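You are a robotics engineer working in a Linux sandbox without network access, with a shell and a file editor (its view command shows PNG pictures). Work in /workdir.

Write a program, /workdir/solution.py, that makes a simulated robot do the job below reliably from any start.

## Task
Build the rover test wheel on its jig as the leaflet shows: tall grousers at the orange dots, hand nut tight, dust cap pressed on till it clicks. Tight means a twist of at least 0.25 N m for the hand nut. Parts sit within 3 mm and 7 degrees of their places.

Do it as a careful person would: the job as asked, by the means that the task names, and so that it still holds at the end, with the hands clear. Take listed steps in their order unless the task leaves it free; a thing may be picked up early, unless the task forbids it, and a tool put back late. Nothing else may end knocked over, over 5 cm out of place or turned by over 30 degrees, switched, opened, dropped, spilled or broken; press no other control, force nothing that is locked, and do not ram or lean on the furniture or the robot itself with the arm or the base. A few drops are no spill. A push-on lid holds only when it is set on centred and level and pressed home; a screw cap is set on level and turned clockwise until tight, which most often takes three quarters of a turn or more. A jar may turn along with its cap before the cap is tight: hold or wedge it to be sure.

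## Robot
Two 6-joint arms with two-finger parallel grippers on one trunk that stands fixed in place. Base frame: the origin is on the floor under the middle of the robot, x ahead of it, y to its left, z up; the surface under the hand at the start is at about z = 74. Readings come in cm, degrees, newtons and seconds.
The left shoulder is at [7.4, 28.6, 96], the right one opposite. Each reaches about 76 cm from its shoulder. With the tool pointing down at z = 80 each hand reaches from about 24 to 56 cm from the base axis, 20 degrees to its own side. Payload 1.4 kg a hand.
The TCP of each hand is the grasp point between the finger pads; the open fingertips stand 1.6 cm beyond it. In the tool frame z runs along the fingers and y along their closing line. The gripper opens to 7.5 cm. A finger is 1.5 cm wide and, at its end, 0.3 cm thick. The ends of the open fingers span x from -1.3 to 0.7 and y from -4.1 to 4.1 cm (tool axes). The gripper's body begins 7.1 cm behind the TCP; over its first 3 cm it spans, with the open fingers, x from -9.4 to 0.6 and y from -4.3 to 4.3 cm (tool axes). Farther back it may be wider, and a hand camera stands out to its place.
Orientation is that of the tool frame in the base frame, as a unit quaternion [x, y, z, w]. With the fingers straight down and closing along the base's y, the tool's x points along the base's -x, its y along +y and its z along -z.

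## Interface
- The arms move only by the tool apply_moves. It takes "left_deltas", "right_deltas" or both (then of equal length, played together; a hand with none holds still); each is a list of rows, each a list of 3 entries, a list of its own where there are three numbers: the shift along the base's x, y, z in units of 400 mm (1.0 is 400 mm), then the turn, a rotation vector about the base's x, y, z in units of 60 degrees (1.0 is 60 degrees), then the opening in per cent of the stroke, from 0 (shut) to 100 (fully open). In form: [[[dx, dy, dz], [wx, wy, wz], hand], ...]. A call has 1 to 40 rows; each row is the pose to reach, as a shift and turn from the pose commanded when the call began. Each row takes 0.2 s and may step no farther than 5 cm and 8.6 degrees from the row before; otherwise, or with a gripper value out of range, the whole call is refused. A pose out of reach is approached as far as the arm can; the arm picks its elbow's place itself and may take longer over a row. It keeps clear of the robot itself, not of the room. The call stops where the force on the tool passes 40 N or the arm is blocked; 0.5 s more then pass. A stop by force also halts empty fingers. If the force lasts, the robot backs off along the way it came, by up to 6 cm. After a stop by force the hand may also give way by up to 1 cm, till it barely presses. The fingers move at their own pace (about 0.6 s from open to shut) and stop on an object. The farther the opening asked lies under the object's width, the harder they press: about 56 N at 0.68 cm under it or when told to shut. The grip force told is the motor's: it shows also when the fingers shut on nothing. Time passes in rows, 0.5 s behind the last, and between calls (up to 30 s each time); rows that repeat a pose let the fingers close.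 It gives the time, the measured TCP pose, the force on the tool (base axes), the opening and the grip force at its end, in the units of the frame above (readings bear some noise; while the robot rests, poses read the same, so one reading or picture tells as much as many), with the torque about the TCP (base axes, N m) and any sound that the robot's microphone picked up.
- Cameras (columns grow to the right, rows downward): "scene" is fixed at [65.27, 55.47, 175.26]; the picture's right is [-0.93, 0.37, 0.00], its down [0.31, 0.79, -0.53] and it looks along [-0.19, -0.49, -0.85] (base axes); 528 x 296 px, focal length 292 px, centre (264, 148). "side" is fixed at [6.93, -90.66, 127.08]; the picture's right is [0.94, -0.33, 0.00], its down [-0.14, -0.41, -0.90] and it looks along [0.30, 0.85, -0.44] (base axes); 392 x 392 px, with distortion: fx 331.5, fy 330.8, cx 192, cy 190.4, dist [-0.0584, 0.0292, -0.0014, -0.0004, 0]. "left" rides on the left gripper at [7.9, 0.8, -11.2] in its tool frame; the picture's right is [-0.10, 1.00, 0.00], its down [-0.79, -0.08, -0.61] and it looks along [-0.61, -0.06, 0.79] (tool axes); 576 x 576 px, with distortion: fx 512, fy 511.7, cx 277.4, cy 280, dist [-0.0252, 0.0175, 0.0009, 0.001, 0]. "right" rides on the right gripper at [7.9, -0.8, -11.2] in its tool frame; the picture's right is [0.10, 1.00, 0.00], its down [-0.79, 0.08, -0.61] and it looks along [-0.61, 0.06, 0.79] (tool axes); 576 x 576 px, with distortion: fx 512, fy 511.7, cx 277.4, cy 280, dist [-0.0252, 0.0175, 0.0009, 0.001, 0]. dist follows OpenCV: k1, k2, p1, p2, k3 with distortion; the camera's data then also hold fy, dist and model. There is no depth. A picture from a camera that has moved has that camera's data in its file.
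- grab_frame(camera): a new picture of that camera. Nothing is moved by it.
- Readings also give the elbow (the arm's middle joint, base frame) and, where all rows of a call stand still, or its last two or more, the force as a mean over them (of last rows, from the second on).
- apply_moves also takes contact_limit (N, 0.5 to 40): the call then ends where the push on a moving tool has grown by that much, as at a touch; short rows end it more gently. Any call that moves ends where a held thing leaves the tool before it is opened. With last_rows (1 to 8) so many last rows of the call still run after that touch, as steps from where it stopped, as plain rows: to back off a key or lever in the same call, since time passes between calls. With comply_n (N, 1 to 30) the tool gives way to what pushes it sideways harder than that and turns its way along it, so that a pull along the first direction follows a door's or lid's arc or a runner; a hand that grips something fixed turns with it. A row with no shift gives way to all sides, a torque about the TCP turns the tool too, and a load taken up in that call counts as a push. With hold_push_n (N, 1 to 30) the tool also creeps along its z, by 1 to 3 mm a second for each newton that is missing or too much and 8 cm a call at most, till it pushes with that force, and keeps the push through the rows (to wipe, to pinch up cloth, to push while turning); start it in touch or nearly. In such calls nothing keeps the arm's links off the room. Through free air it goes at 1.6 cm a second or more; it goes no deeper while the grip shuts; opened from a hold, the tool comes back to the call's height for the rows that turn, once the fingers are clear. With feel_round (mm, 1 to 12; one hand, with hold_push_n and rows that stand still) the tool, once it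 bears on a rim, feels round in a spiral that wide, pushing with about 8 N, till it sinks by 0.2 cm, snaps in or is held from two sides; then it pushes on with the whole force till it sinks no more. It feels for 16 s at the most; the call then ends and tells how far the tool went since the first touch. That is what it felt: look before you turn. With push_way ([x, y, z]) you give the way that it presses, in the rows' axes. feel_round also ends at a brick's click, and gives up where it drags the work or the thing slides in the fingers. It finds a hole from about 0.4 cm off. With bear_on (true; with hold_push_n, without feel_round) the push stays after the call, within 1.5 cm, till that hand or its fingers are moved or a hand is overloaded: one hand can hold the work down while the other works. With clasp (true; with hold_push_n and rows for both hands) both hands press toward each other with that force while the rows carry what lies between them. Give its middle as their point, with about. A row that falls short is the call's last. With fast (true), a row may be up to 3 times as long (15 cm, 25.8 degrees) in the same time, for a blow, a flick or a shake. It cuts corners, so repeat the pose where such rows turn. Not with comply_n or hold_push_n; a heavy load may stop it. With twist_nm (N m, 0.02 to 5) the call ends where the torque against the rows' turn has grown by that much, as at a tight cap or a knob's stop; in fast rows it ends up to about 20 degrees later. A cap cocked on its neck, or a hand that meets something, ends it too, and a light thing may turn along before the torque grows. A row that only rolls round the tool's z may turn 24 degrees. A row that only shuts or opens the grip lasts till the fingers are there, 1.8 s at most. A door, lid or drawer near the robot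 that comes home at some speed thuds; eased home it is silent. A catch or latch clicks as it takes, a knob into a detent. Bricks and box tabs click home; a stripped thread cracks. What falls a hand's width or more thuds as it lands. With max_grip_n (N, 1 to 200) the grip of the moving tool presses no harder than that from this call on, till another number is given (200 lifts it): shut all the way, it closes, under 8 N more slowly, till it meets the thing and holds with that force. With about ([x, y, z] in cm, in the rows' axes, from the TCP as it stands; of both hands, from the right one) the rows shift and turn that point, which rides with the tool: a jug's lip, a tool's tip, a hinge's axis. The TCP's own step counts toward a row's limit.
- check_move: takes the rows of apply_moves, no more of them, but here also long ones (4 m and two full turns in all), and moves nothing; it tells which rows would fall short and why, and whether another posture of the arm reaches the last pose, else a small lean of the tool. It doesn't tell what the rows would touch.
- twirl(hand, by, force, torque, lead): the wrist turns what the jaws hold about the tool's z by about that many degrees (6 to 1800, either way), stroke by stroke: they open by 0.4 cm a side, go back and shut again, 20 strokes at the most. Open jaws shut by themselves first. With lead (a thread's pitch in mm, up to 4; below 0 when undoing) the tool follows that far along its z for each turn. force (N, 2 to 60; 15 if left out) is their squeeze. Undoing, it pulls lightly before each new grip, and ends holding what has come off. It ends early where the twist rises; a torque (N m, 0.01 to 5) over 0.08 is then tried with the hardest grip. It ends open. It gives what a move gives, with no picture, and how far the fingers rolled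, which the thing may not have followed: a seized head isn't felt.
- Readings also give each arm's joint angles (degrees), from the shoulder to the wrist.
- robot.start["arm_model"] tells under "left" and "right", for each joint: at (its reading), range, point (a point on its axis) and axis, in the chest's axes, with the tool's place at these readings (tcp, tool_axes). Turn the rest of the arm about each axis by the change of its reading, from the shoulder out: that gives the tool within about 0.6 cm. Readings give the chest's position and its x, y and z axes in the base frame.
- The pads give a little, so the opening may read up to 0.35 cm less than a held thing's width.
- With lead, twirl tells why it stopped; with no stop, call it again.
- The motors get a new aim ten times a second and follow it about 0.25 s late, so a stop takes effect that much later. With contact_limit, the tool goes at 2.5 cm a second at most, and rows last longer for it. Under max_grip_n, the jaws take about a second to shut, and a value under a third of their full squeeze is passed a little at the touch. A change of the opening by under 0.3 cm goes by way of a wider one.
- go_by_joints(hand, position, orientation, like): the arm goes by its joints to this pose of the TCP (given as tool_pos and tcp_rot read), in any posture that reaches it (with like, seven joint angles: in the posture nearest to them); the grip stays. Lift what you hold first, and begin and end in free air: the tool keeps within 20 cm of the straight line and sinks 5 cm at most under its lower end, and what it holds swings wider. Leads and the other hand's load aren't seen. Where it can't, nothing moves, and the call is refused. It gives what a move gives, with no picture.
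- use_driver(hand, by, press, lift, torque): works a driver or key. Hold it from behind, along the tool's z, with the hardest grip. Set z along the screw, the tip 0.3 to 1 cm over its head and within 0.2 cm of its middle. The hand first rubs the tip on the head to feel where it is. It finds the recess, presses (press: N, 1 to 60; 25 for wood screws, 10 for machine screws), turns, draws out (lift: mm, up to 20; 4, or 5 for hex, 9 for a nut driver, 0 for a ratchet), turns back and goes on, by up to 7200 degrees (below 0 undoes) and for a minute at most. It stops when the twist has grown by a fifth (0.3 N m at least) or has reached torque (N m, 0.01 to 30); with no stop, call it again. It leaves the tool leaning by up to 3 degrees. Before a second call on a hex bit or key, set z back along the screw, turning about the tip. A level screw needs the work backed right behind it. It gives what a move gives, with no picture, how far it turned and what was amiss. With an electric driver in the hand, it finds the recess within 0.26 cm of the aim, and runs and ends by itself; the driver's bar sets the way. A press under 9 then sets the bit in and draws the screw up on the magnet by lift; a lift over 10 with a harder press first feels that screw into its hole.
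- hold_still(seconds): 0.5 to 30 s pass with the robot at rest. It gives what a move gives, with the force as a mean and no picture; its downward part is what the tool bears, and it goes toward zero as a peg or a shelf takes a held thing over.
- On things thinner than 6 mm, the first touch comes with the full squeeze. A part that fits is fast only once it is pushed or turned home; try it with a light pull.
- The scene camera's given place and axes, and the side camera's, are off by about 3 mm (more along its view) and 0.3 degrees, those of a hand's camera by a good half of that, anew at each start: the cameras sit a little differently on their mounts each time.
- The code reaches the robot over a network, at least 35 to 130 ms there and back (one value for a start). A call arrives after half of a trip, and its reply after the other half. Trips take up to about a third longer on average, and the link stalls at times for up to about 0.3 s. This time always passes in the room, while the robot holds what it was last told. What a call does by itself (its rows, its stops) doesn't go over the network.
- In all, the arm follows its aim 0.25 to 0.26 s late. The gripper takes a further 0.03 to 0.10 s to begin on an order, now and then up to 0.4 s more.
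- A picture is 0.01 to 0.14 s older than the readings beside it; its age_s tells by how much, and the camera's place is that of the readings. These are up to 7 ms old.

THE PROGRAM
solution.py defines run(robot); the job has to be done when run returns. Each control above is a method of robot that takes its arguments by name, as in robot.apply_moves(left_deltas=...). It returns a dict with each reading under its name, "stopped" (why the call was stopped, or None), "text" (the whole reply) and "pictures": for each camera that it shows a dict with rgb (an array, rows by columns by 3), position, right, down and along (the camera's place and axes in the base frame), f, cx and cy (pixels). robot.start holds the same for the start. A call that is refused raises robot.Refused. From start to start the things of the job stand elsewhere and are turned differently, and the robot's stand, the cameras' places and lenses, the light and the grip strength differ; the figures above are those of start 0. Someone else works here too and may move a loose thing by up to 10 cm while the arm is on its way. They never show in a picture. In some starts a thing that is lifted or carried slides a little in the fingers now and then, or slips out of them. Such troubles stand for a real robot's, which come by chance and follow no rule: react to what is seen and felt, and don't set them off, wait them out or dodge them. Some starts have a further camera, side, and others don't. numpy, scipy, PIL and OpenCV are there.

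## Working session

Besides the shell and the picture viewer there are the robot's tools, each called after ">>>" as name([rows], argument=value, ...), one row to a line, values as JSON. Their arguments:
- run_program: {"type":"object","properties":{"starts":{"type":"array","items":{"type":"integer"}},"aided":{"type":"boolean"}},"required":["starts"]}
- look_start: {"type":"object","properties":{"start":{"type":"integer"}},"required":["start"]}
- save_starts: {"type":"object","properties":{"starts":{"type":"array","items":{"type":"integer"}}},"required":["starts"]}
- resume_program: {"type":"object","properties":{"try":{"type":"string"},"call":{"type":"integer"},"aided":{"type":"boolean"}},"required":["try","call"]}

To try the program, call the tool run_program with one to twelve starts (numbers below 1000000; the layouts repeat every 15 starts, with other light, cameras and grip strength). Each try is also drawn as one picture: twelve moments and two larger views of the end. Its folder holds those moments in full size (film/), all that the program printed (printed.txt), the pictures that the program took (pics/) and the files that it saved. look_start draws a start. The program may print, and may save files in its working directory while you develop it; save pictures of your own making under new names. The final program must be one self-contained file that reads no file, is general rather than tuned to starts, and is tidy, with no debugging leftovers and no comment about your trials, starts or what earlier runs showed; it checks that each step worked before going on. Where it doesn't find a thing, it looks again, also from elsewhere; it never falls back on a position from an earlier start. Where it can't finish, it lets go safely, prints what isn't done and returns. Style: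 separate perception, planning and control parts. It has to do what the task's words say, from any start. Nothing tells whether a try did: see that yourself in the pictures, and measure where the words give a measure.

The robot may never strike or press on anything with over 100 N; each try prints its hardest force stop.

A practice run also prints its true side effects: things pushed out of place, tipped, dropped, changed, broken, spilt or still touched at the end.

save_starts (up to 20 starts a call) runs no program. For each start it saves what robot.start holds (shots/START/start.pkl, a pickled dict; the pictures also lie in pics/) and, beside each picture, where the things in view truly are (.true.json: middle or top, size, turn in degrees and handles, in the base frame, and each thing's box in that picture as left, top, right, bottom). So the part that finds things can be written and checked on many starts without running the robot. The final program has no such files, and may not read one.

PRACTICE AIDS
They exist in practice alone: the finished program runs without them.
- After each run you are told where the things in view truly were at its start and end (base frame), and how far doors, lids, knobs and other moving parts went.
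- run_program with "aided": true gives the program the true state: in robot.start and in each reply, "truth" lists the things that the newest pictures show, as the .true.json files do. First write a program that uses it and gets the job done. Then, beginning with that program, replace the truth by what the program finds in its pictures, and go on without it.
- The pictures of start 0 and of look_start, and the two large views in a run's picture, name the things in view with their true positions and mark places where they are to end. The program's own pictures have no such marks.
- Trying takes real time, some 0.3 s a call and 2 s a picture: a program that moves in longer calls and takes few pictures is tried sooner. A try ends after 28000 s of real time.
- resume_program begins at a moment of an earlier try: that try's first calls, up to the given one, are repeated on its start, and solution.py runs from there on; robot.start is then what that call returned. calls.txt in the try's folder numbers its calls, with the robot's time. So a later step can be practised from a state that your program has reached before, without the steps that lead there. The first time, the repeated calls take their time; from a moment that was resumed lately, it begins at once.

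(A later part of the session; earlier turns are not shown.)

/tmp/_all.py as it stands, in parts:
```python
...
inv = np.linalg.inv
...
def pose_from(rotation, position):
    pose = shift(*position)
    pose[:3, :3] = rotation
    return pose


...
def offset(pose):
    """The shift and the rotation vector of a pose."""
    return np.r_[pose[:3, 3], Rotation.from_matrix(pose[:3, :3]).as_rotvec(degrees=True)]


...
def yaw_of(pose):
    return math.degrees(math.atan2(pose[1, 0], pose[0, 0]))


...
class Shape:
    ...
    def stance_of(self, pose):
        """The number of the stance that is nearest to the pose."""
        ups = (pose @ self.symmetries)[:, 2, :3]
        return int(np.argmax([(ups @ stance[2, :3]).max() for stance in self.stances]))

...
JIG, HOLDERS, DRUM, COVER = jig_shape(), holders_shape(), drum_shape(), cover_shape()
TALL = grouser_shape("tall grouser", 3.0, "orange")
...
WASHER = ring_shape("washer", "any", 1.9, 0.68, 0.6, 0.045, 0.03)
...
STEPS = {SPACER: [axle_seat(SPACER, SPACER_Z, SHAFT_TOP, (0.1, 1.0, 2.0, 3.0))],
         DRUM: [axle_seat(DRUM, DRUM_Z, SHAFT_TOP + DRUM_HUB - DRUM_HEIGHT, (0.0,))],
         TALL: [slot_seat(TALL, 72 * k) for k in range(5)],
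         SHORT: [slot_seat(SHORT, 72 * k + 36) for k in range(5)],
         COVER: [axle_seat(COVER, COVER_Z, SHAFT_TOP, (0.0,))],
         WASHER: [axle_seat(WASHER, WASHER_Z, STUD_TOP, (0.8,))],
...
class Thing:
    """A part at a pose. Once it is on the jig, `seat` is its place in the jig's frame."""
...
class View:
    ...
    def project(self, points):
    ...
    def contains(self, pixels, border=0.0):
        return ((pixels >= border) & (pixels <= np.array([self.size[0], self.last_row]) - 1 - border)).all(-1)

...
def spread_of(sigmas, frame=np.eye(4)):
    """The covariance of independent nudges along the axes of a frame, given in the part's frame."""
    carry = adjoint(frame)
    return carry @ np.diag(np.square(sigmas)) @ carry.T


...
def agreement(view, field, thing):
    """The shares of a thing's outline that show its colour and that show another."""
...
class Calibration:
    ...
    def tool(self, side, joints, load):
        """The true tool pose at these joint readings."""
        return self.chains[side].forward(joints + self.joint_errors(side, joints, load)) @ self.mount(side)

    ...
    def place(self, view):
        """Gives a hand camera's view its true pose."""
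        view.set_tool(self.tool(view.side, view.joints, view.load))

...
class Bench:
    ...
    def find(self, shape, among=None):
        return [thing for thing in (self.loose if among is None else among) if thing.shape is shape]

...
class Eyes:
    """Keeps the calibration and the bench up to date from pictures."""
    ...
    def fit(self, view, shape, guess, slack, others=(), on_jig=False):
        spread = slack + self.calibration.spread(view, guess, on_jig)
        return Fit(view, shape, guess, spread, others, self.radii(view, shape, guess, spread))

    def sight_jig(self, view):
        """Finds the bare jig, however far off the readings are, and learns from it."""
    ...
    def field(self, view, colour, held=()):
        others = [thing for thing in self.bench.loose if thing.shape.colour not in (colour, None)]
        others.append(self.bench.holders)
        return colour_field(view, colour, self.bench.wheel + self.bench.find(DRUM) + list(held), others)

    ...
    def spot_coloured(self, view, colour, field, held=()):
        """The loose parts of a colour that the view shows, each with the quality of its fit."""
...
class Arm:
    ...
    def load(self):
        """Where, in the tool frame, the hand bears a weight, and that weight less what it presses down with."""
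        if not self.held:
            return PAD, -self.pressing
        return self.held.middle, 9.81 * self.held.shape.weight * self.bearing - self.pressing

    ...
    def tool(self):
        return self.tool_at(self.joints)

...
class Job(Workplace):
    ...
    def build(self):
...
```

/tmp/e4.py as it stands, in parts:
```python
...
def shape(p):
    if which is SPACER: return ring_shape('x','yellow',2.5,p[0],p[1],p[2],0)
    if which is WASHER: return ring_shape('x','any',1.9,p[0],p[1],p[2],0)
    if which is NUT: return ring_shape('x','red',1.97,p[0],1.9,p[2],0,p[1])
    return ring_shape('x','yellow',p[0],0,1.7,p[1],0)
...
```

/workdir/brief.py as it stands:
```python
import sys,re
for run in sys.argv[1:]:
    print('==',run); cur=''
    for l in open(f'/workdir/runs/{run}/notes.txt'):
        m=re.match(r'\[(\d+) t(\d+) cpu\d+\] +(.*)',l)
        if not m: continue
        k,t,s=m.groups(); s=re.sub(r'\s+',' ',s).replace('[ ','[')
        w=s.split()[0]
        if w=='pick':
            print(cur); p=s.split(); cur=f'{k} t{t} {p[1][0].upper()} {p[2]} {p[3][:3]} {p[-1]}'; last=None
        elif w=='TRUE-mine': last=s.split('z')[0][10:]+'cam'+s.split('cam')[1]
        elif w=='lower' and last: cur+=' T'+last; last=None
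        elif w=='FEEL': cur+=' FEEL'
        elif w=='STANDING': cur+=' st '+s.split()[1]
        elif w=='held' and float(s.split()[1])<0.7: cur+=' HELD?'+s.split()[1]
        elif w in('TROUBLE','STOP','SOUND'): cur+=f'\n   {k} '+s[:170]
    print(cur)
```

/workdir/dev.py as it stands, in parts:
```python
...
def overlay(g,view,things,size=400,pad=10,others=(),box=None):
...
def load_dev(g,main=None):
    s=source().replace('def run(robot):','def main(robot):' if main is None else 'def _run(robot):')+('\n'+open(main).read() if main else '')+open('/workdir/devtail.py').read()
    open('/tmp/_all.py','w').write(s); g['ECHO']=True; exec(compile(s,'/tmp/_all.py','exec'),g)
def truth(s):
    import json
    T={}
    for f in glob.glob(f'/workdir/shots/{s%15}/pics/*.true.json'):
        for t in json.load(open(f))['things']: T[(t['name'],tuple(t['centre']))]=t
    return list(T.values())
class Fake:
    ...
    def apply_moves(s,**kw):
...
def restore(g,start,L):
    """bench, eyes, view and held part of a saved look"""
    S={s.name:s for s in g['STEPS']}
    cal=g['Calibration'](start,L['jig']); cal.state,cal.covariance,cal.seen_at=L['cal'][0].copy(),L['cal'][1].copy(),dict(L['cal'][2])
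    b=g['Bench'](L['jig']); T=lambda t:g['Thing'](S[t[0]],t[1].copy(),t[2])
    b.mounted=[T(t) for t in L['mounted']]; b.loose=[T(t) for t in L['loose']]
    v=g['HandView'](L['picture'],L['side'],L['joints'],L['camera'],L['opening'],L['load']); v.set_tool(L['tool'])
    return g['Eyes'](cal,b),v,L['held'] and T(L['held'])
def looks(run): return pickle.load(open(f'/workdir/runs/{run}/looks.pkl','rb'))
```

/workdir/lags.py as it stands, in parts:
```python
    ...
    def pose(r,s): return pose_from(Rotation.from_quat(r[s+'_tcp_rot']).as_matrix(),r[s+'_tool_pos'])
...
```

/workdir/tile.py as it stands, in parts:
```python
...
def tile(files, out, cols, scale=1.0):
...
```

```bash
cd /workdir && cp runs/016_start3/probe.pkl /tmp/probe16.pkl && cat > /tmp/main_probe.py <<'E'
def main(robot):
    old = pickle.load(open('/workdir/runs/016_start3/probe.pkl', 'rb'))
    r = robot.apply_moves(left_deltas=[[[0,0,0],[0,0,0],20]]*4, right_deltas=[[[0,0,0],[0,0,0],20]]*4)
    out = []
    for side, P, w, t in old:
        if 'no clear' not in t or 'other arm' in t: continue
        start = pose_from(Rotation.from_quat(robot.start[side + '_tcp_rot']).as_matrix(), robot.start[side + '_tool_pos'])
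        row = [((P - start)[:3, 3] / 40).tolist(), (Rotation.from_matrix(P[:3, :3] @ start[:3, :3].T).as_rotvec(degrees=True) / 60).tolist(), 20]
        r = robot.robot.check_move(**{side + '_deltas': [row]})
        out.append((side, P, w, r['text']))
    print(len(out), sum('no clear' in o[3] for o in out))
    pickle.dump(out, open('probe.pkl', 'wb'))
E
python -c "import dev; dev.build('/tmp/main_probe.py')"
```

```text
(no output)
```

>>> run_program(starts=[3], aided=true)

```text
start 3: the program ran to its end; ended at 21 s after 204 calls; force stops 0; side effects: none; picture: runs/017_start3/film.png
truly, at the start (base frame, cm): hub spacer middle [30.5, -3.4, 75.8], turned -103.0 degrees; wheel drum middle [42.0, 36.3, 78.0], turned 2.0 degrees; tall grouser middle [27.9, 5.2, 77.8], turned -136.0 degrees; short grouser middle [20.7, -18.0, 74.5], turned -89.0 degrees; tall grouser middle [32.8, 11.9, 77.8], turned 62.0 degrees; short grouser middle [20.7, -28.9, 74.5], turned -44.0 degrees; tall grouser middle [26.7, 13.7, 77.8], turned -29.0 degrees; short grouser middle [24.5, -32.0, 77.8], turned -69.0 degrees; tall grouser middle [35.1, 19.8, 77.8], turned 39.0 degrees; short grouser middle [22.5, -36.7, 76.8], turned 45.0 degrees; tall grouser middle [26.5, 27.5, 77.8], turned 57.0 degrees; short grouser middle [29.2, -42.6, 77.8], turned 176.0 degrees; wheel cover middle [44.7, -40.7, 75.8], turned 169.0 degrees; thick washer middle [53.0, -25.3, 76.3], turned -90.0 degrees; hand nut middle [37.1, -24.0, 75.9], turned 164.0 degrees; dust cap middle [39.9, 14.5, 75.8], turned 24.0 degrees
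truly, at the end (base frame, cm): hub spacer middle [30.5, -3.4, 75.8], turned -103.0 degrees; wheel drum middle [42.0, 36.3, 78.0], turned 2.0 degrees; tall grouser middle [27.9, 5.2, 77.8], turned -136.0 degrees; short grouser middle [20.7, -18.0, 74.5], turned -89.0 degrees; tall grouser middle [32.8, 11.9, 77.8], turned 62.0 degrees; short grouser middle [20.7, -28.9, 74.5], turned -44.0 degrees; tall grouser middle [26.7, 13.7, 77.8], turned -29.0 degrees; short grouser middle [24.5, -32.0, 77.8], turned -69.0 degrees; tall grouser middle [35.1, 19.8, 77.8], turned 39.0 degrees; short grouser middle [22.5, -36.7, 76.8], turned 45.0 degrees; tall grouser middle [26.5, 27.5, 77.8], turned 57.0 degrees; short grouser middle [29.2, -42.6, 77.8], turned 176.0 degrees; wheel cover middle [44.7, -40.7, 75.8], turned 169.0 degrees; thick washer middle [53.0, -25.3, 76.3], turned -90.0 degrees; hand nut middle [37.1, -24.0, 75.9], turned 164.0 degrees; dust cap middle [39.9, 14.5, 75.8], turned 24.0 degrees
203 80
```

```bash
cd /workdir && cat > /tmp/a.py <<'E'
import dev,pickle,warnings,time; warnings.simplefilter('ignore')
dev.load_dev(globals())
st,LL=dev.looks('015_start5'); L=[l for l in LL if l['k']>=158][0]; print([l['k'] for l in LL][-6:])
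print([(t[0],Thing({s.name:s for s in STEPS}[t[0]],t[1]).middle,round(yaw_of(t[1])),{s.name:s for s in STEPS}[t[0]].stance_of(t[1])) for t in L['loose']])
print([(t['name'],t['centre'],t['yaw'],t['tilt']) for t in dev.truth(5) if 'grouser' in t['name']])
print(L['jig'][:3,3], [(t[0],round(yaw_of(t[2]))) for t in L['mounted']])
E
python /tmp/a.py; cat looks.py | head -30; cat dry.py
```

```text
[139, 144, 147, 151, 153, 158]
[('wheel cover', array([ 50.94, -37.77,  75.71]), 37, 0), ('washer', array([ 58.39, -20.16,  76.27]), 0, 0), ('tall grouser', array([57.  , 55.27, 75.  ]), 0, 2), ('short grouser', array([ 38.99, -16.2 ,  77.78]), 112, 0), ('short grouser', array([ 33.22, -20.03,  77.78]), 171, 0), ('short grouser', array([34.72, -6.07, 77.76]), 44, 0), ('short grouser', array([ 33.09, -25.53,  77.77]), -137, 0), ('dust cap', array([41.33, 16.74, 75.85]), 1, 0), ('hand nut', array([ 49.65, -17.09,  76.  ]), 0, 0)]
[('tall grouser', [34.1, 1.4, 77.8], -105.0, 0), ('short grouser', [33.9, -6.7, 77.8], 44.0, 0), ('tall grouser', [33.4, 14.7, 77.8], -125.0, 0), ('short grouser', [38.1, -16.6, 77.8], 113.0, 0), ('tall grouser', [25.4, 21.5, 75.5], 151.0, 90), ('short grouser', [32.3, -20.3, 77.8], 171.0, 0), ('tall grouser', [38.8, 20.7, 77.8], 155.0, 0), ('short grouser', [32.1, -25.8, 77.8], -139.0, 0), ('tall grouser', [30.6, 26.5, 77.8], -168.0, 0), ('short grouser', [32.3, -38.5, 77.8], -34.0, 0)]
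[51.19 -1.2  75.  ] [('hub spacer', 0), ('wheel drum', 0), ('tall grouser', -144), ('tall grouser', 144), ('tall grouser', -72), ('tall grouser', 72)]
import dev,sys,warnings,pickle,copy
warnings.simplefilter('ignore')
# looks.py RUN : replays the run with its own solution.py and saves the state at each picture as plain data
RUN=sys.argv[1]
ECHO=True; exec(compile(open(f'runs/{RUN}/solution.py').read(),'sol','exec')); note=lambda *a:None
rep=dev.Replay(RUN); OUT=[]; JOB=[]
init=Job.__init__
def ini(s,robot): JOB.append(s); init(s,robot)
Job.__init__=ini
pic=Link.picture; LAST={}
def picture(s,c): LAST['p']=pic(s,c); return LAST['p']
Link.picture=picture
look=Arm.look
def lk(s):
    v=look(s); b=JOB[0].bench
    th=lambda t:(t.shape.name,t.pose.copy(),t.seat)
    OUT.append(dict(k=rep.k,picture=LAST['p'],side=s.side,joints=v.joints,camera=v.camera,opening=v.opening,load=v.load,tool=v.tool,
        held=s.held and th(s.held),mounted=[th(t) for t in b.mounted],loose=[th(t) for t in b.loose],jig=b.jig.pose.copy(),
        cal=(s.calibration.state.copy(),s.calibration.covariance.copy(),dict(s.calibration.seen_at)),truth=s.link.readings.get('truth')))
    return v
Arm.look=lk
try: main(rep)
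except (dev.Done,Trouble): pass
pickle.dump((rep.start,OUT),open(f'runs/{RUN}/looks.pkl','wb')); print(RUN,len(OUT))
# plan-only dry run on true layouts
import dev,sys,time
dev.load_dev(globals())
NAMES={'hub spacer':SPACER,'wheel drum':DRUM,'tall grouser':TALL,'short grouser':SHORT,'wheel cover':COVER,'thick washer':WASHER,'hand nut':NUT,'dust cap':CAP}
def true_things(s):
    L=[]
    for t in dev.truth(s):
        sh=NAMES.get(t['name'])
        if not sh: continue
        c=np.array(t['centre']); yaw=t['yaw']+(18 if sh is DRUM else 90 if sh is COVER else 0); st=0
        if sh in GROUSERS and c[2]<76: st=2 if c[2]<74.8 else 1
        if st==1: yaw+=90
        P=turn(Z,yaw)@sh.stances[st]; m=transform(P,[sh.middle])[0]
        floor=76 if sh is WASHER else 74 if t['foot_top_z'][0]<74.5 else 75
        L.append(Thing(sh,shift(c[0]-m[0],c[1]-m[1],floor)@P))
    return L
def make(s):
    job=Job(dev.Fake(globals(),dev.start(s)))
    w=[t for t in dev.truth(s) if t['name']=='thick washer'][0]['centre']
    job.calibration.state[Calibration.JIG]=w[0]-7.5,w[1]+18.5,0; job.eyes.reseat()
    job.bench.loose=true_things(s); return job
if __name__=='__main__':
  for s in map(int,sys.argv[1:]):
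    job=make(s); out=[]; t0=time.process_time()
    for shape in STEPS:
        n=0
        while job.empty[shape]:
            try: m=job.planner.next_transfer(job.empty[shape])
            except Trouble as e: out.append('FAIL '+str(e)); job.empty[shape].pop(); continue
            job.bench.loose.remove(m.source.thing); tool=m.target.pose@m.put
            out.append('%s%s%s:%.1f/%.0f'%(m.arm.side[0].upper(),shape.name.split()[0][0]+shape.name.split()[-1][:2],'' if m.target.seat else '*',m.cost,math.degrees(math.asin(tool[2,0]))))
            if m.target.seat:
                seat=m.target.seat; job.bench.mounted.append(Thing(shape,job.bench.jig.pose@seat.pose,seat.pose)); job.empty[shape].remove(seat)
            else: job.bench.loose.append(Thing(shape,tool@inv(m.grip.pose)))
            n+=1
            if n>15: out.append('LOOP'); break
    print(s,job.bench.jig.pose[:2,3],'%.0fs'%(time.process_time()-t0),' '.join(out),flush=True)
```

```bash
cd /workdir && cat > /tmp/a.py <<'E'
import dev,pickle,warnings,time,tile; warnings.simplefilter('ignore')
dev.load_dev(globals())
st,LL=dev.looks('015_start5'); ims=[]
P=np.array([25.4,21.5,75.5])
for L in LL:
    e,v,h=dev.restore(globals(),st,L)
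    if L['k']>60: break
    c=v.project(P[None])[0]
    if v.contains(c):
        e.bench.loose=[]
        f=e.spot_coloured(v,'orange',e.field(v,'orange'))
        print(L['k'],c,[(round(q,2),t.middle,t.shape.stance_of(t.pose)) for q,t in f])
        ims.append(dev.overlay(globals(),v,[t for q,t in f],size=500,box=(*c,140)))
tile.tile(ims,'v/a.png',min(3,len(ims)),1)
E
python /tmp/a.py
```

```text
28 [481.75   1.72] [(np.float64(0.54), array([25.99, 21.56, 75.54]), 1), (np.float64(0.61), array([31.14, 26.68, 77.74]), 0), (np.float64(0.87), array([34.07, 14.87, 77.79]), 0), (np.float64(0.95), array([34.9 ,  1.43, 77.86]), 0)]
34 [120.91  35.39] [(np.float64(0.76), array([25.71, 21.9 , 75.55]), 1), (np.float64(0.76), array([30.87, 26.96, 77.78]), 0), (np.float64(0.9), array([33.71, 15.26, 77.91]), 0)]
37 [494.75 381.01] [(np.float64(0.91), array([34.75,  2.1 , 77.74]), 0)]
```

View /workdir/v/a.png

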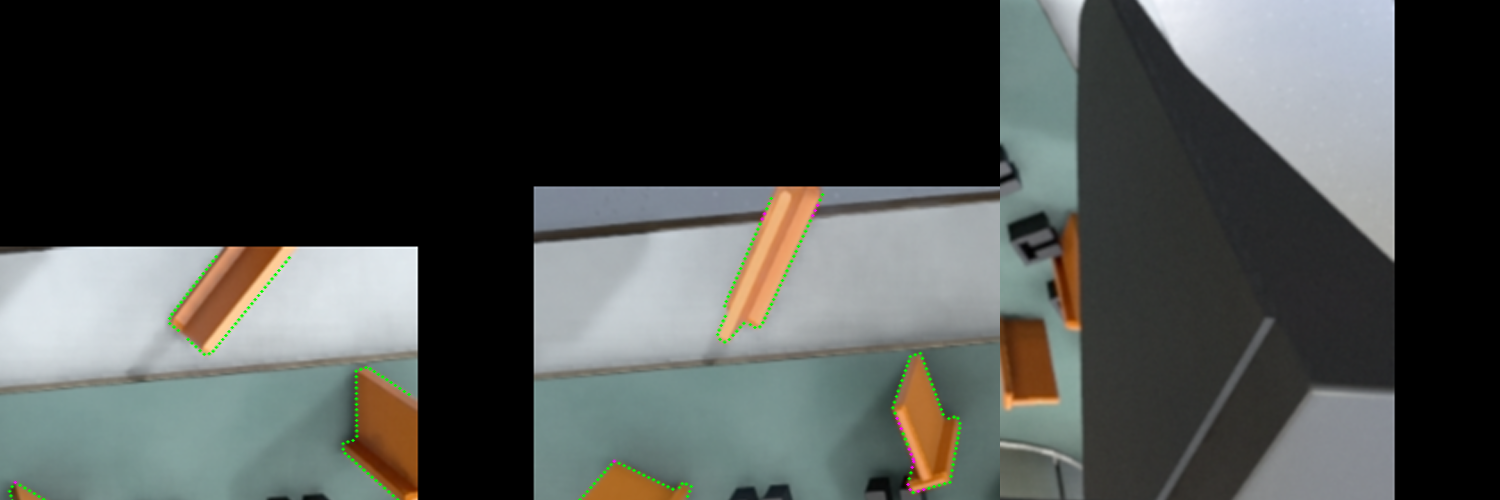

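```bash
cd /workdir && cat > /tmp/a.py <<'E'
import dev,pickle,warnings,time,tile,sys; warnings.simplefilter('ignore')
dev.load_dev(globals())
run=sys.argv[1]; st,LL=dev.looks(run); ims=[]
print([(l['k'],l['side'][0]) for l in LL[:28]])
ks=eval(sys.argv[2]); kc=[l for l in LL if l['k']>max(ks)][0]
e,_,_=dev.restore(globals(),st,kc); views=[]
for L in LL:
    if L['k'] in ks:
        v=dev.restore(globals(),st,L)[1]; e.calibration.place(v); views.append(v)
colour=sys.argv[3]
e.bench.loose=[t for t in e.bench.loose if t.shape in (DRUM,COVER,WASHER) or list(Eyes.COLOURED).index(t.shape.colour)<list(Eyes.COLOURED).index(colour)]
fields=[e.field(v,colour) for v in views]
for k,v,f in zip(ks,views,fields):
    found=e.spot_coloured(v,colour,f)
    for q,t in found:
        votes=np.array([agreement(w,g,t) for w,g in zip(views,fields)])
        print(k,round(q,2),t.middle,t.shape.stance_of(t.pose),votes[votes.sum(1)>0].ravel())
    ims.append(dev.overlay(globals(),v,[t for q,t in found],size=400,box=(288,288,288)))
tile.tile(ims,'v/a.png',4,1)
E
cp /tmp/a.py stock.py; python stock.py 015_start5 "[10,12,14,16,28,30,32,34]" orange
```

```text
[(3, 'r'), (5, 'r'), (7, 'r'), (9, 'r'), (11, 'r'), (13, 'r'), (15, 'r'), (17, 'r'), (20, 'l'), (22, 'l'), (24, 'l'), (26, 'l'), (28, 'l'), (30, 'l'), (32, 'l'), (34, 'l'), (37, 'r'), (39, 'r'), (41, 'r'), (43, 'r'), (46, 'l'), (48, 'l'), (50, 'l'), (52, 'l'), (54, 'l'), (58, 'l'), (60, 'l'), (66, 'l')]
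10 0.54 [25.92 21.53 75.51] 1 [0.54 0.02 0.83 0.11]
10 0.59 [31.04 26.62 77.75] 0 [0.69 0.01 0.85 0.11]
10 0.89 [33.97 14.86 77.78] 0 [0.93 0.02 0.92 0.05]
10 0.98 [34.86  1.46 77.79] 0 [0.96 0.01]
16 0.77 [25.82 21.77 75.51] 1 [0.5  0.05 0.88 0.01]
16 0.79 [30.95 26.85 77.79] 0 [0.57 0.05 0.97 0.  ]
16 0.92 [33.89 15.08 77.77] 0 [0.81 0.16 0.96 0.01]
```

```bash
cd /workdir && python stock.py 015_start5 "[28,30,32,34,46,48,50,52]" orange
```

```text
[(3, 'r'), (5, 'r'), (7, 'r'), (9, 'r'), (11, 'r'), (13, 'r'), (15, 'r'), (17, 'r'), (20, 'l'), (22, 'l'), (24, 'l'), (26, 'l'), (28, 'l'), (30, 'l'), (32, 'l'), (34, 'l'), (37, 'r'), (39, 'r'), (41, 'r'), (43, 'r'), (46, 'l'), (48, 'l'), (50, 'l'), (52, 'l'), (54, 'l'), (58, 'l'), (60, 'l'), (66, 'l')]
28 0.54 [25.83 21.49 75.51] 1 [0.54 0.02 0.79 0.16]
28 0.59 [30.93 26.58 77.75] 0 [0.69 0.01 0.78 0.16 0.75 0.22]
28 0.87 [33.89 14.83 77.77] 0 [0.93 0.02 0.88 0.08 0.97 0.01]
28 0.97 [34.8   1.44 77.78] 0 [0.95 0.02 0.95 0.04]
34 0.78 [25.67 21.83 75.51] 1 [0.47 0.06 0.88 0.02]
34 0.79 [30.79 26.92 77.78] 0 [0.53 0.07 0.97 0.   0.94 0.03]
34 0.92 [33.76 15.14 77.72] 0 [0.74 0.23 0.96 0.01 0.79 0.17]
46 0.46 [39.22 20.88 77.77] 0 [0.37 0.03 0.11 0.03 0.61 0.01 0.48 0.07 0.78 0.2 ]
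46 0.74 [33.87 14.83 77.78] 0 [0.93 0.03 0.88 0.08 0.97 0.01]
46 1.0 [34.74  1.38 77.78] 0 [0.94 0.04 0.96 0.02]
48 0.5 [39.58 21.17 77.43] 0 [0.35 0.06 0.14 0.1  0.47 0.12 0.56 0.01 0.84 0.14]
50 0.53 [56.1  55.08 75.59] 2 [0.56 0.43 0.81 0.12 0.   0.  ]
52 0.86 [30.77 26.86 77.75] 0 [0.54 0.07 0.95 0.02 0.94 0.02]
52 0.9 [39.02 21.11 77.71] 0 [0.36 0.13 0.2  0.03 0.5  0.07 0.5  0.01 0.93 0.04]
```

View /workdir/v/a.png

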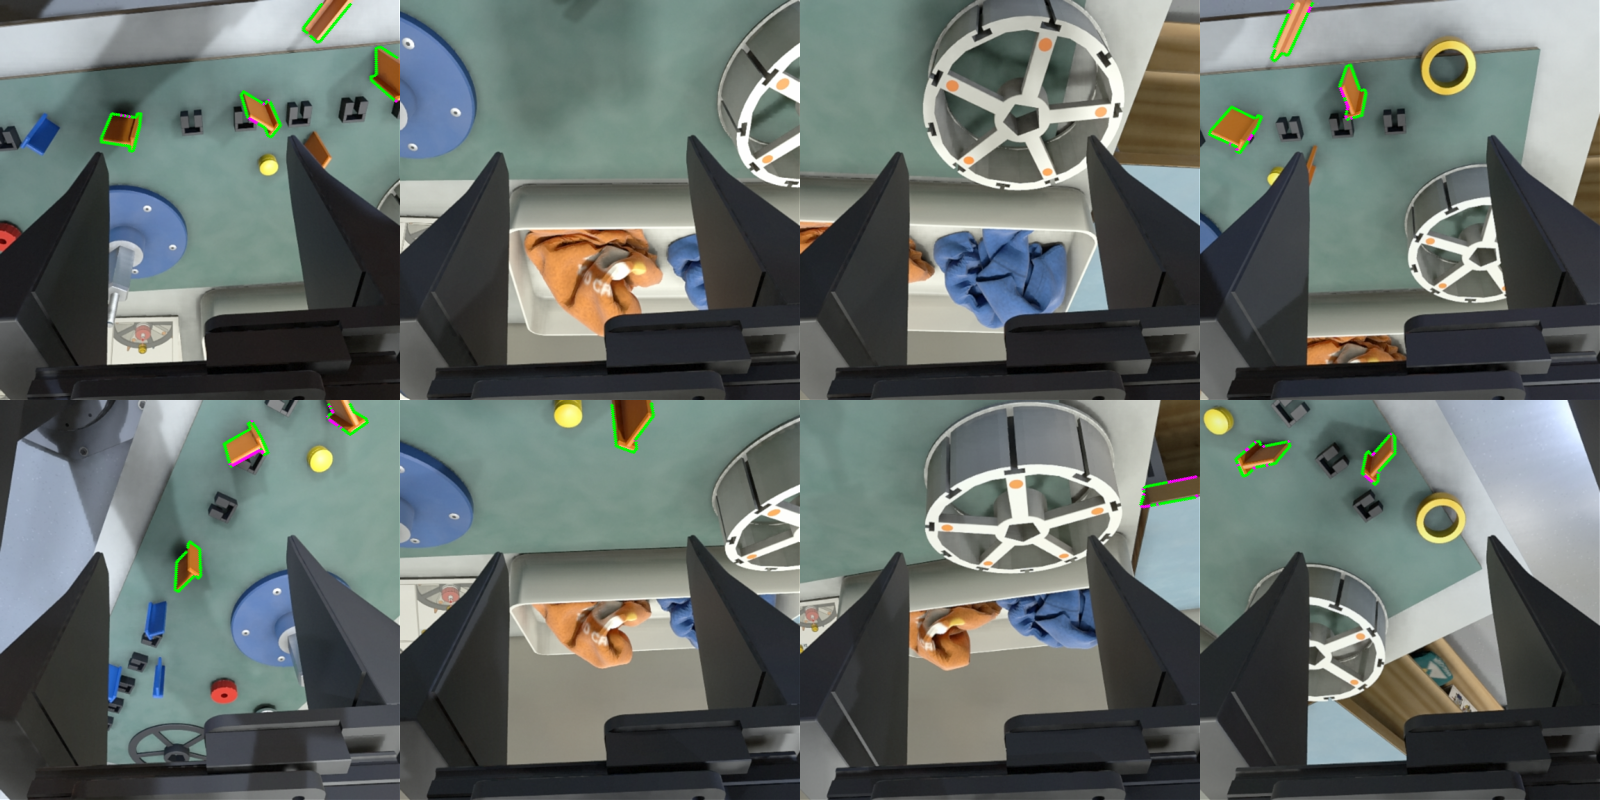

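```bash
cd /workdir && sed -n 1,75p runs/015_start9/notes.txt | cut -c1-170
```

```text
[3 t8 cpu1]   holders 0.00 0.00 [0. 0. 0. 0. 0. 0.]
[5 t13 cpu2]   holders 0.00 0.00 [ 0. -0.  0.  0.  0.  0.]
[7 t16 cpu2]   holders 0.95 41.00 [ 0.01  0.01  0.    0.01  0.   -0.01]
[9 t20 cpu2]   holders 0.79 104.00 [ 0.    0.01 -0.01  0.   -0.01  0.02]
[11 t25 cpu2]   holders 0.95 208.00 [-0.    0.06  0.02  0.01 -0.01  0.05]
[13 t29 cpu3]   holders 0.00 0.00 [0. 0. 0. 0. 0. 0.]
[15 t34 cpu5]   holders 0.00 0.00 [0. 0. 0. 0. 0. 0.]
[17 t38 cpu6]   holders 0.95 169.00 [-0.03 -0.04  0.03  0.01 -0.06  0.09]
[20 t47 cpu7]   holders 0.00 0.00 [ 0.  0.  0.  0.  0. -0.]
[24 t56 cpu8]   holders 0.00 0.00 [-0.  0.  0.  0.  0.  0.]
[28 t64 cpu8]   holders 0.74 156.00 [ 0.1  -0.08  0.03  0.01  0.06 -0.23]
[30 t69 cpu9]   holders 0.00 0.00 [ 0.  0.  0.  0.  0. -0.]
[32 t73 cpu11]   holders 0.00 0.00 [ 0.  0.  0.  0.  0. -0.]
[34 t78 cpu12]   holders 0.25 42.00 [ 0.14 -0.25  0.12  0.14 -0.44 -0.46]
[34 t78 cpu29] survey [('short grouser', 4)]
[37 t103 cpu30]   holders 0.95 193.00 [-0.04 -0.05  0.02 -0.    0.01 -0.04]
[39 t108 cpu31]   holders 0.00 0.00 [ 0.  0.  0.  0.  0. -0.]
[41 t112 cpu32]   holders 0.00 0.00 [ 0.  0.  0.  0.  0. -0.]
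[43 t118 cpu34]   holders 0.96 201.00 [-0.    0.02 -0.01  0.02 -0.02 -0.02]
[46 t128 cpu35]   holders 0.99 154.00 [-0.07  0.05 -0.02 -0.01  0.1   0.13]
[48 t133 cpu36]   holders 0.00 0.00 [ 0.  0.  0.  0.  0. -0.]
[50 t137 cpu38]   holders 0.00 0.00 [ 0.  0.  0.  0.  0. -0.]
[52 t144 cpu40]   holders 0.37 42.00 [ 0.19  0.11  0.06  0.04 -0.15  0.09]
[52 t144 cpu60] survey []
[52 t144 cpu60] snap 52
[54 t169 cpu60]   holders 0.00 0.00 [-0.  0.  0.  0.  0.  0.]
[54 t169 cpu61] pick left hub spacer [57.9  26.28 75.95] change [-1.27  0.95  0.18  0.82  2.24  0.02] cost 0.88 seat
[56 t174 cpu61]  miss [ 0.06 -0.11 -0.04] width 4.82 4.92
[58 t175 cpu61]   held 0.67 134.00 [ 0.58 -0.02 -0.07  0.    1.96  0.04]
[60 t180 cpu62]   held 0.94 188.00 [-0.08  0.01  0.13 -0.05 -2.29  0.04]
[60 t180 cpu62]   TRUE-mine [-0.92 -0.15 -0.25] z 90.00 tilt 3 cam [ 0.94 -0.05 -0.32]
[60 t180 cpu62]   err [-0.26  0.04 -0.05 -0.03 -1.45  0.27] None
[62 t182 cpu62]   held 0.92 184.00 [ 0.01  0.   -0.    0.03  0.02 -0.11]
[62 t182 cpu62]   TRUE-mine [-0.86  0.02 -0.29] z 90.00 tilt 2 cam [ 0.94 -0.05 -0.34]
[62 t182 cpu62]   err [ 0.1   0.12 -0.01  0.22 -0.19 -0.27] None
[63 t184 cpu62]  lower 6.76 [-0.07  0.21  0.01  0.14  0.16 -0.27]
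[64 t186 cpu62]  lower 4.76 [ 0.84  0.05  0.98  0.03 -2.37  0.08]
[65 t192 cpu62]  FEEL (0.25, 0.5) [ 0.93  0.02  0.41  0.31 -2.35  0.68]
[66 t198 cpu62]  FEEL (0.5, 0.8) [ 0.91  0.06  0.55  0.3  -2.15  0.21]
[69 t202 cpu62]   held 0.93 185.00 [-0.01 -0.    0.01 -0.05 -0.01  0.25]
[69 t202 cpu62]   TRUE-mine [-0.88 -0.14 -0.27] z 90.10 tilt 2 cam [ 0.94 -0.05 -0.34]
[69 t202 cpu62]   err [-0.   -0.13  0.07 -0.48 -0.16  0.39] None
[70 t204 cpu62]  lower 6.76 [-0.08 -0.15 -0.02 -0.3   0.32 -0.12]
[71 t206 cpu62]  lower 4.76 [ 0.85  0.07  0.89  0.5  -2.19 -0.23]
[72 t212 cpu62]  FEEL (0.25, 0.5) [ 0.91  0.12  0.47  0.39 -2.33 -0.15]
[73 t217 cpu62]  FEEL (0.5, 0.8) [ 0.91  0.13  0.54  0.53 -2.03 -0.06]
[76 t221 cpu62]   held 0.96 191.00 [-0.    0.   -0.    0.07 -0.01  0.03]
[76 t221 cpu62]   TRUE-mine [-0.85 -0.18 -0.28] z 90.00 tilt 2 cam [ 0.93 -0.05 -0.35]
[76 t221 cpu62]   err [-0.08  0.   -0.02  0.29  0.17 -0.06] None
[77 t223 cpu62]  lower 6.76 [-0.08  0.11  0.14  0.38  0.09  0.09]
[78 t225 cpu62]  lower 4.76 [ 0.86  0.19  0.76  0.15 -2.15 -0.08]
[79 t231 cpu62]  FEEL (0.25, 0.5) [ 0.91  0.07  0.29 -0.12 -1.84  0.09]
[80 t237 cpu62]  FEEL (0.5, 0.8) [ 0.92  0.    0.23 -0.16 -1.96 -0.04]
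[81 t238 cpu62] TROUBLE the hub spacer does not go in
[84 t243 cpu63]   held 0.96 192.00 [-0.04  0.01  0.02  0.03 -0.11 -0.09]
[84 t243 cpu63]   holders 0.00 0.00 [-0.  0.  0.  0.  0.  0.]
[85 t246 cpu63]  set down [ 0.16  0.06  0.34 -0.02 -0.62  0.1 ]
[88 t249 cpu63] snap 88
[90 t252 cpu63]   holders 0.00 0.00 [-0.  0.  0.  0.  0.  0.]
[90 t252 cpu63] pick left hub spacer [54.72 24.47 76.13] change [-0.4  -0.23  0.33 -0.41  1.07 -0.  ] cost 1.20 seat
[92 t257 cpu63]  miss [ 0.08 -0.05  0.03] width 4.82 4.92
[94 t258 cpu64]   held 0.97 196.00 [ 0.32 -0.02  0.06 -0.49 -0.2   0.46]
[96 t262 cpu64]   held 0.96 193.00 [ 0.03 -0.   -0.01 -0.01  0.02  0.38]
[96 t262 cpu64]   TRUE-mine [-1.07  0.06 -0.27] z 89.70 tilt 2 cam [ 0.93 -0.06 -0.36]
[96 t262 cpu64]   err [-0.14  0.06 -0.33  0.17  0.69  0.37] None
[97 t264 cpu64]  lower 6.76 [ 0.02 -0.07  0.07 -0.1  -0.02 -0.23]
[98 t266 cpu64]  lower 4.76 [ 0.64 -0.45  1.29 -1.06 -2.03 -0.34]
[99 t272 cpu64]  FEEL (0.25, 0.5) [ 0.94 -0.37  1.04 -0.37 -2.39  0.4 ]
[100 t273 cpu64]  lower 4.76 [ 0.96 -0.13  0.91 -0.65 -2.5   0.54]
[101 t278 cpu64]  FEEL (0.5, 0.8) [ 1.   -0.28  0.45 -0.56 -1.78  0.33]
[104 t283 cpu64]   held 0.92 184.00 [ 0.   -0.   -0.    0.02 -0.02  0.1 ]
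[104 t283 cpu64]   TRUE-mine [-1.06  0.11 -0.27] z 89.90 tilt 2 cam [ 0.93 -0.06 -0.35]
[104 t283 cpu64]   err [-0.04 -0.   -0.13 -0.06  0.07  0.13] None
[105 t284 cpu64]  lower 6.76 [-0.03  0.05  0.05 -0.05 -0.04  0.13]
[106 t286 cpu64]  lower 4.76 [ 0.73 -0.29  1.29 -0.58 -1.8   0.17]
```

```bash
cd /workdir && cat > /tmp/a.py <<'E'
import dev,pickle,warnings,time,tile,sys; warnings.simplefilter('ignore')
dev.load_dev(globals())
st,LL=dev.looks('015_start9'); ims=[]
for L in LL:
    if L['k'] in (3,9,20,22,24,26,60,62):
        e,v,h=dev.restore(globals(),st,L); H=[Thing(h.shape,v.tool@h.pose)] if h else []
        jig=e.bench.jig
        spread=e.calibration.spread(v,jig.pose,True)
        if not h: ok=e.sight_jig(v)
        f=e.fit(v,JIG,e.bench.jig.pose,spread_of([.01]*6),H,True)
        print(L['k'],L['side'],h or ok,round(f.support,2),round(f.seen,2),f.count,offset(inv(jig.pose)@f.pose),np.sqrt(np.diag(spread)),e.bench.jig.pose[:2,3],yaw_of(e.bench.jig.pose))
        ims.append(dev.overlay(globals(),v,[Thing(JIG,f.pose)],size=400,box=(288,230,230),others=H))
tile.tile(ims,'v/a.png',4,1)
print([t for t in dev.truth(9) if 'washer' in t['name']][0]['centre'])
E
python /tmp/a.py
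```

```text
3 right True 0.98 0.84 187.0 [ 0.    0.   -0.   -0.01  0.01  0.  ] [2.19 2.19 2.34 2.41 2.61 8.33] [50.36  8.53] 1.1821600364382852
9 right True 0.96 1.0 202.0 [ 0.    0.01 -0.01  0.08 -0.03 -0.  ] [0.3  0.29 0.23 0.4  0.43 0.29] [50.47  8.58] 0.4964432972132825
20 left True 0.58 0.81 107.0 [ 0.02 -0.   -0.01  0.04 -0.   -0.04] [2.02 1.91 1.97 2.01 2.82 2.47] [50.17  8.85] 1.0709498108175275
22 left False 0.27 1.0 58.0 [ 0.03 -0.56  0.58 -1.7   0.71  0.63] [0.53 0.48 0.42 0.77 0.92 0.51] [50.35  8.66] 0.8205399644267432
24 left True 0.65 0.89 134.0 [0.   0.   0.   0.03 0.06 0.02] [0.35 0.29 0.38 0.37 0.51 0.41] [50.86  8.1 ] 0.11281744047900087
26 left False 0.35 1.0 79.0 [ 0.13  0.2   0.3   0.9  -0.45 -0.31] [0.42 0.45 0.34 0.7  0.78 0.43] [50.86  8.1 ] 0.11281744047900087
60 left <__main__.Thing object at 0x7f47850ca810> 0.51 0.23 26.0 [ 0.23 -0.02  0.13 -0.17 -0.21  0.16] [0.24 0.23 0.16 0.27 0.34 0.3 ] [50.51  8.42] 0.4733730034927449
62 left <__main__.Thing object at 0x7f47850cb5f0> 0.71 0.25 40.0 [ 0.34 -0.2   0.1  -0.31 -0.31  0.03] [0.24 0.23 0.15 0.27 0.34 0.3 ] [50.51  8.42] 0.4733730034927449
[58.0, -10.3, 76.3]
```

View /workdir/v/a.png

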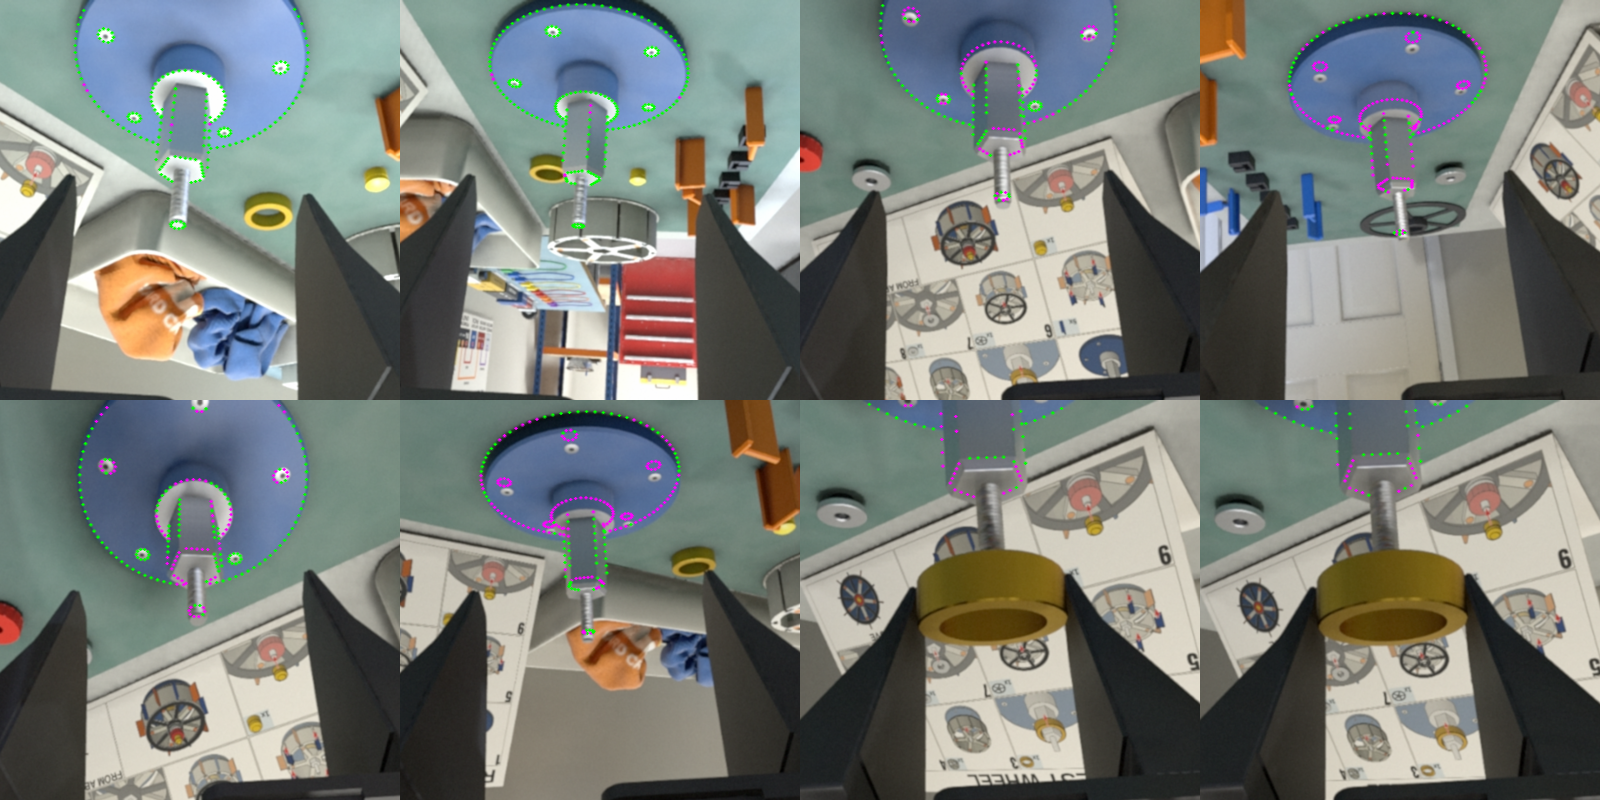

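```bash
cd /workdir && python brief.py 015_start7 | cut -c1-200 | head -30; grep -n "^\[1[0-3][0-9] " runs/015_start7/notes.txt | cut -c1-170 | head -50
```

```text
== 015_start7

36 t100 L hub spa seat T[-0.1 0.03 0.01] cam [0.94 -0.05 -0.35] st -0.02
50 t125 L wheel dru seat T[-0.09 0.03 -0.03] cam [-0.85 0.04 -0.53] st 0.00
65 t151 L tall gro seat T[-0. 0.01 0.04] cam [-0.05 -0.77 -0.64] st -0.01
80 t176 L tall gro seat T[0.01 -0.04 -0.08] cam [0.04 0.68 -0.73] st 0.10
97 t210 R tall gro seat
   97 TROUBLE a pose is out of the right arm's reach
102 t224 L tall gro seat T[-0.03 0. -0.07] cam [-0.63 0.04 -0.78] st -0.04
119 t258 R tall gro seat T[1.78 -1.37 0.32] cam [-0.06 0.99 -0.15] st None
   141 TROUBLE the tall grouser has fallen off
146 t310 L tall gro seat
148 t314 L tall gro seat T[-0.04 -0.06 -0. ] cam [0.87 -0.05 -0.5 ] st -0.01
   162 TROUBLE the tall grouser is not where it was
   168 TROUBLE the tall grouser is not where it was
   174 TROUBLE the tall grouser is not where it was
   180 TROUBLE the tall grouser is not where it was
   186 TROUBLE the tall grouser is not where it was
   192 TROUBLE the tall grouser is not where it was
   198 TROUBLE the tall grouser is not where it was
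   204 TROUBLE the tall grouser is not where it was
   210 TROUBLE the tall grouser is not where it was
78:[102 t224 cpu43]   holders 0.00 0.00 [ 0.  0.  0.  0.  0. -0.]
79:[102 t224 cpu43] pick left tall grouser [44.69 19.75 77.59] change [ 0.01 -0.1   0.01  0.95 -0.06  1.04] cost 1.07 seat
80:[104 t229 cpu43]  miss [0.06 0.01 0.11] width 1.30 1.40
81:[106 t230 cpu43]   held 0.94 107.00 [-0.09  0.04  0.2  -0.01  0.66 -1.36]
82:[108 t236 cpu44]   held 0.74 86.00 [ 0.13 -0.04  0.14 -0.    0.44  0.64]
83:[108 t236 cpu44]   TRUE-mine [-0.03 -0.07  0.03] z 87.20 tilt 0 cam [-0.64  0.03 -0.77]
84:[108 t236 cpu44]   err [ 0.14 -0.03  0.11  0.07  0.21  0.77] wheel drum
85:[110 t238 cpu45]   held 0.71 82.00 [ 0.06 -0.    0.06  0.28  0.56 -0.13]
86:[110 t238 cpu45]   TRUE-mine [-0.03  0.   -0.07] z 87.00 tilt 0 cam [-0.63  0.04 -0.78]
87:[110 t238 cpu45]   err [ 0.14 -0.08  0.01  0.11  0.22 -0.03] wheel drum
88:[111 t242 cpu45]   err [-0.    0.06  0.04  0.29  0.05 -0.05] wheel drum
89:[112 t244 cpu45]  lower 4.40 [ 0.01 -0.07  0.15 -0.07  0.06 -0.12]
90:[113 t245 cpu45]  lower 2.40 [ 0.01 -0.08  0.06 -0.09  0.18 -0.13]
91:[116 t248 cpu46]   seated tall grouser (0.6, 18.0, array([ 0.01, -0.06, -0.04, -0.49, -0.03,  0.1 ]))
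92:[116 t248 cpu46]  STANDING -0.04
93:[116 t248 cpu46] snap 116
94:[119 t258 cpu46]   holders 0.17 22.00 [-0.27  0.03 -0.17 -0.31  0.31  0.3 ]
95:[119 t258 cpu48] pick right tall grouser [31.44 23.42 77.51] change [-0.06  0.14 -0.87  1.05  2.29  0.84] cost 1.19 seat
96:[121 t265 cpu48]  miss [-0.05 -0.09  0.1 ] width 2.92 3.00
97:[123 t266 cpu48]   held 0.86 108.00 [-0.01  0.44  0.41 -0.48  0.45 -0.21]
98:[125 t271 cpu48]   held 0.94 117.00 [-0.    0.09 -0.   -1.87 -0.17 -0.44]
99:[125 t271 cpu48]   TRUE-mine [ 1.83 -1.32  0.22] z 87.20 tilt 2 cam [-0.05  0.98 -0.19]
100:[125 t271 cpu48]   err [-0.04 -0.03 -0.1  -2.26 -0.36 -0.46] None
101:[127 t274 cpu48]   held 0.96 120.00 [-0.    0.01 -0.   -0.15 -0.04 -0.17]
102:[127 t274 cpu49]   TRUE-mine [ 1.78 -1.37  0.32] z 87.40 tilt 3 cam [-0.06  0.99 -0.15]
103:[127 t274 cpu49]   err [-0.09  0.04  0.01 -0.12  0.08  0.  ] None
104:[128 t276 cpu49]   err [-0.02  0.04 -0.08  0.17  0.03  0.27] None
105:[129 t278 cpu49]  lower 4.40 [-0.04 -0.06 -0.01  0.01 -0.1   0.3 ]
106:[130 t280 cpu49]  lower 2.40 [-0.02 -0.15 -0.01 -0.07 -0.09  0.31]
107:[133 t282 cpu49]   seated tall grouser (0.09, 10.0, array([ 0.36,  0.1 ,  3.45,  0.18,  0.56, -0.23]))
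108:[135 t286 cpu50]   seated tall grouser (0.17, 17.0, array([ 0.04,  0.27,  2.18,  0.49,  0.78, -0.38]))
109:[137 t291 cpu51]   seated tall grouser (0.0, 0.0, array([-0.13,  0.31,  0.77,  0.62,  0.27, -1.71]))
110:[139 t294 cpu52]   seated tall grouser (0.1, 9.0, array([ 0.16,  0.34,  1.7 ,  0.34, -0.22, -1.08]))
111:[139 t294 cpu52]  STANDING None
```

```bash
cd /workdir && cat > /tmp/a.py <<'E'
import dev,pickle,warnings,time,tile,sys; warnings.simplefilter('ignore')
dev.load_dev(globals())
st,LL=dev.looks('015_start7'); ims=[]
for L in LL:
    if L['k'] in (119,125,127,141,162,168):
        e,v,h=dev.restore(globals(),st,L); H=[Thing(h.shape,v.tool@h.pose)] if h else []
        d=e.bench.find(DRUM,e.bench.mounted)[0]
        print(L['k'],L['side'],L['joints'],L['tool'][:3,3],L['tool'][:3,2],np.sqrt(np.diag(e.calibration.spread(v,d.pose,True))))
        ims.append(dev.overlay(globals(),v,[d]+H+e.bench.find(TALL)+[e.bench.holders],size=500,box=(288,230,288),others=H))
tile.tile(ims,'v/a.png',3,1)
E
python /tmp/a.py
```

```text
119 right [ 55.99  43.51   3.61  -2.62  24.84 -19.69] [31.35 19.08 83.58] [ 0.03  0.78 -0.63] [0.23 0.31 0.25 0.4  0.45 0.34]
125 right [ 33.51  30.93  12.29  -2.8  -14.52   9.04] [50.96 -3.1  89.07] [ 0.77  0.21 -0.61] [0.26 0.27 0.22 0.35 0.37 0.34]
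127 right [ 33.49  30.11  15.22  -7.46 -14.2    8.35] [50.95 -3.09 89.12] [ 0.79  0.23 -0.58] [0.27 0.28 0.22 0.36 0.38 0.34]
141 right [ 28.49  33.66 -20.15  63.5    1.6   -2.39] [43.4  -8.7  95.09] [ 0.22  0.13 -0.97] [0.26 0.25 0.18 0.28 0.31 0.35]
162 right [ 21.97  56.85 -35.74  59.91  -6.7   77.51] [53.03 -6.91 84.65] [ 0.24 -0.04 -0.97] [0.25 0.32 0.25 0.35 0.45 0.35]
168 right [  18.46   58.73  -38.53   66.82   19.58 -105.97] [ 55.74 -10.74  84.3 ] [-0.01  0.31 -0.95] [0.31 0.33 0.31 0.55 0.56 0.33]
```

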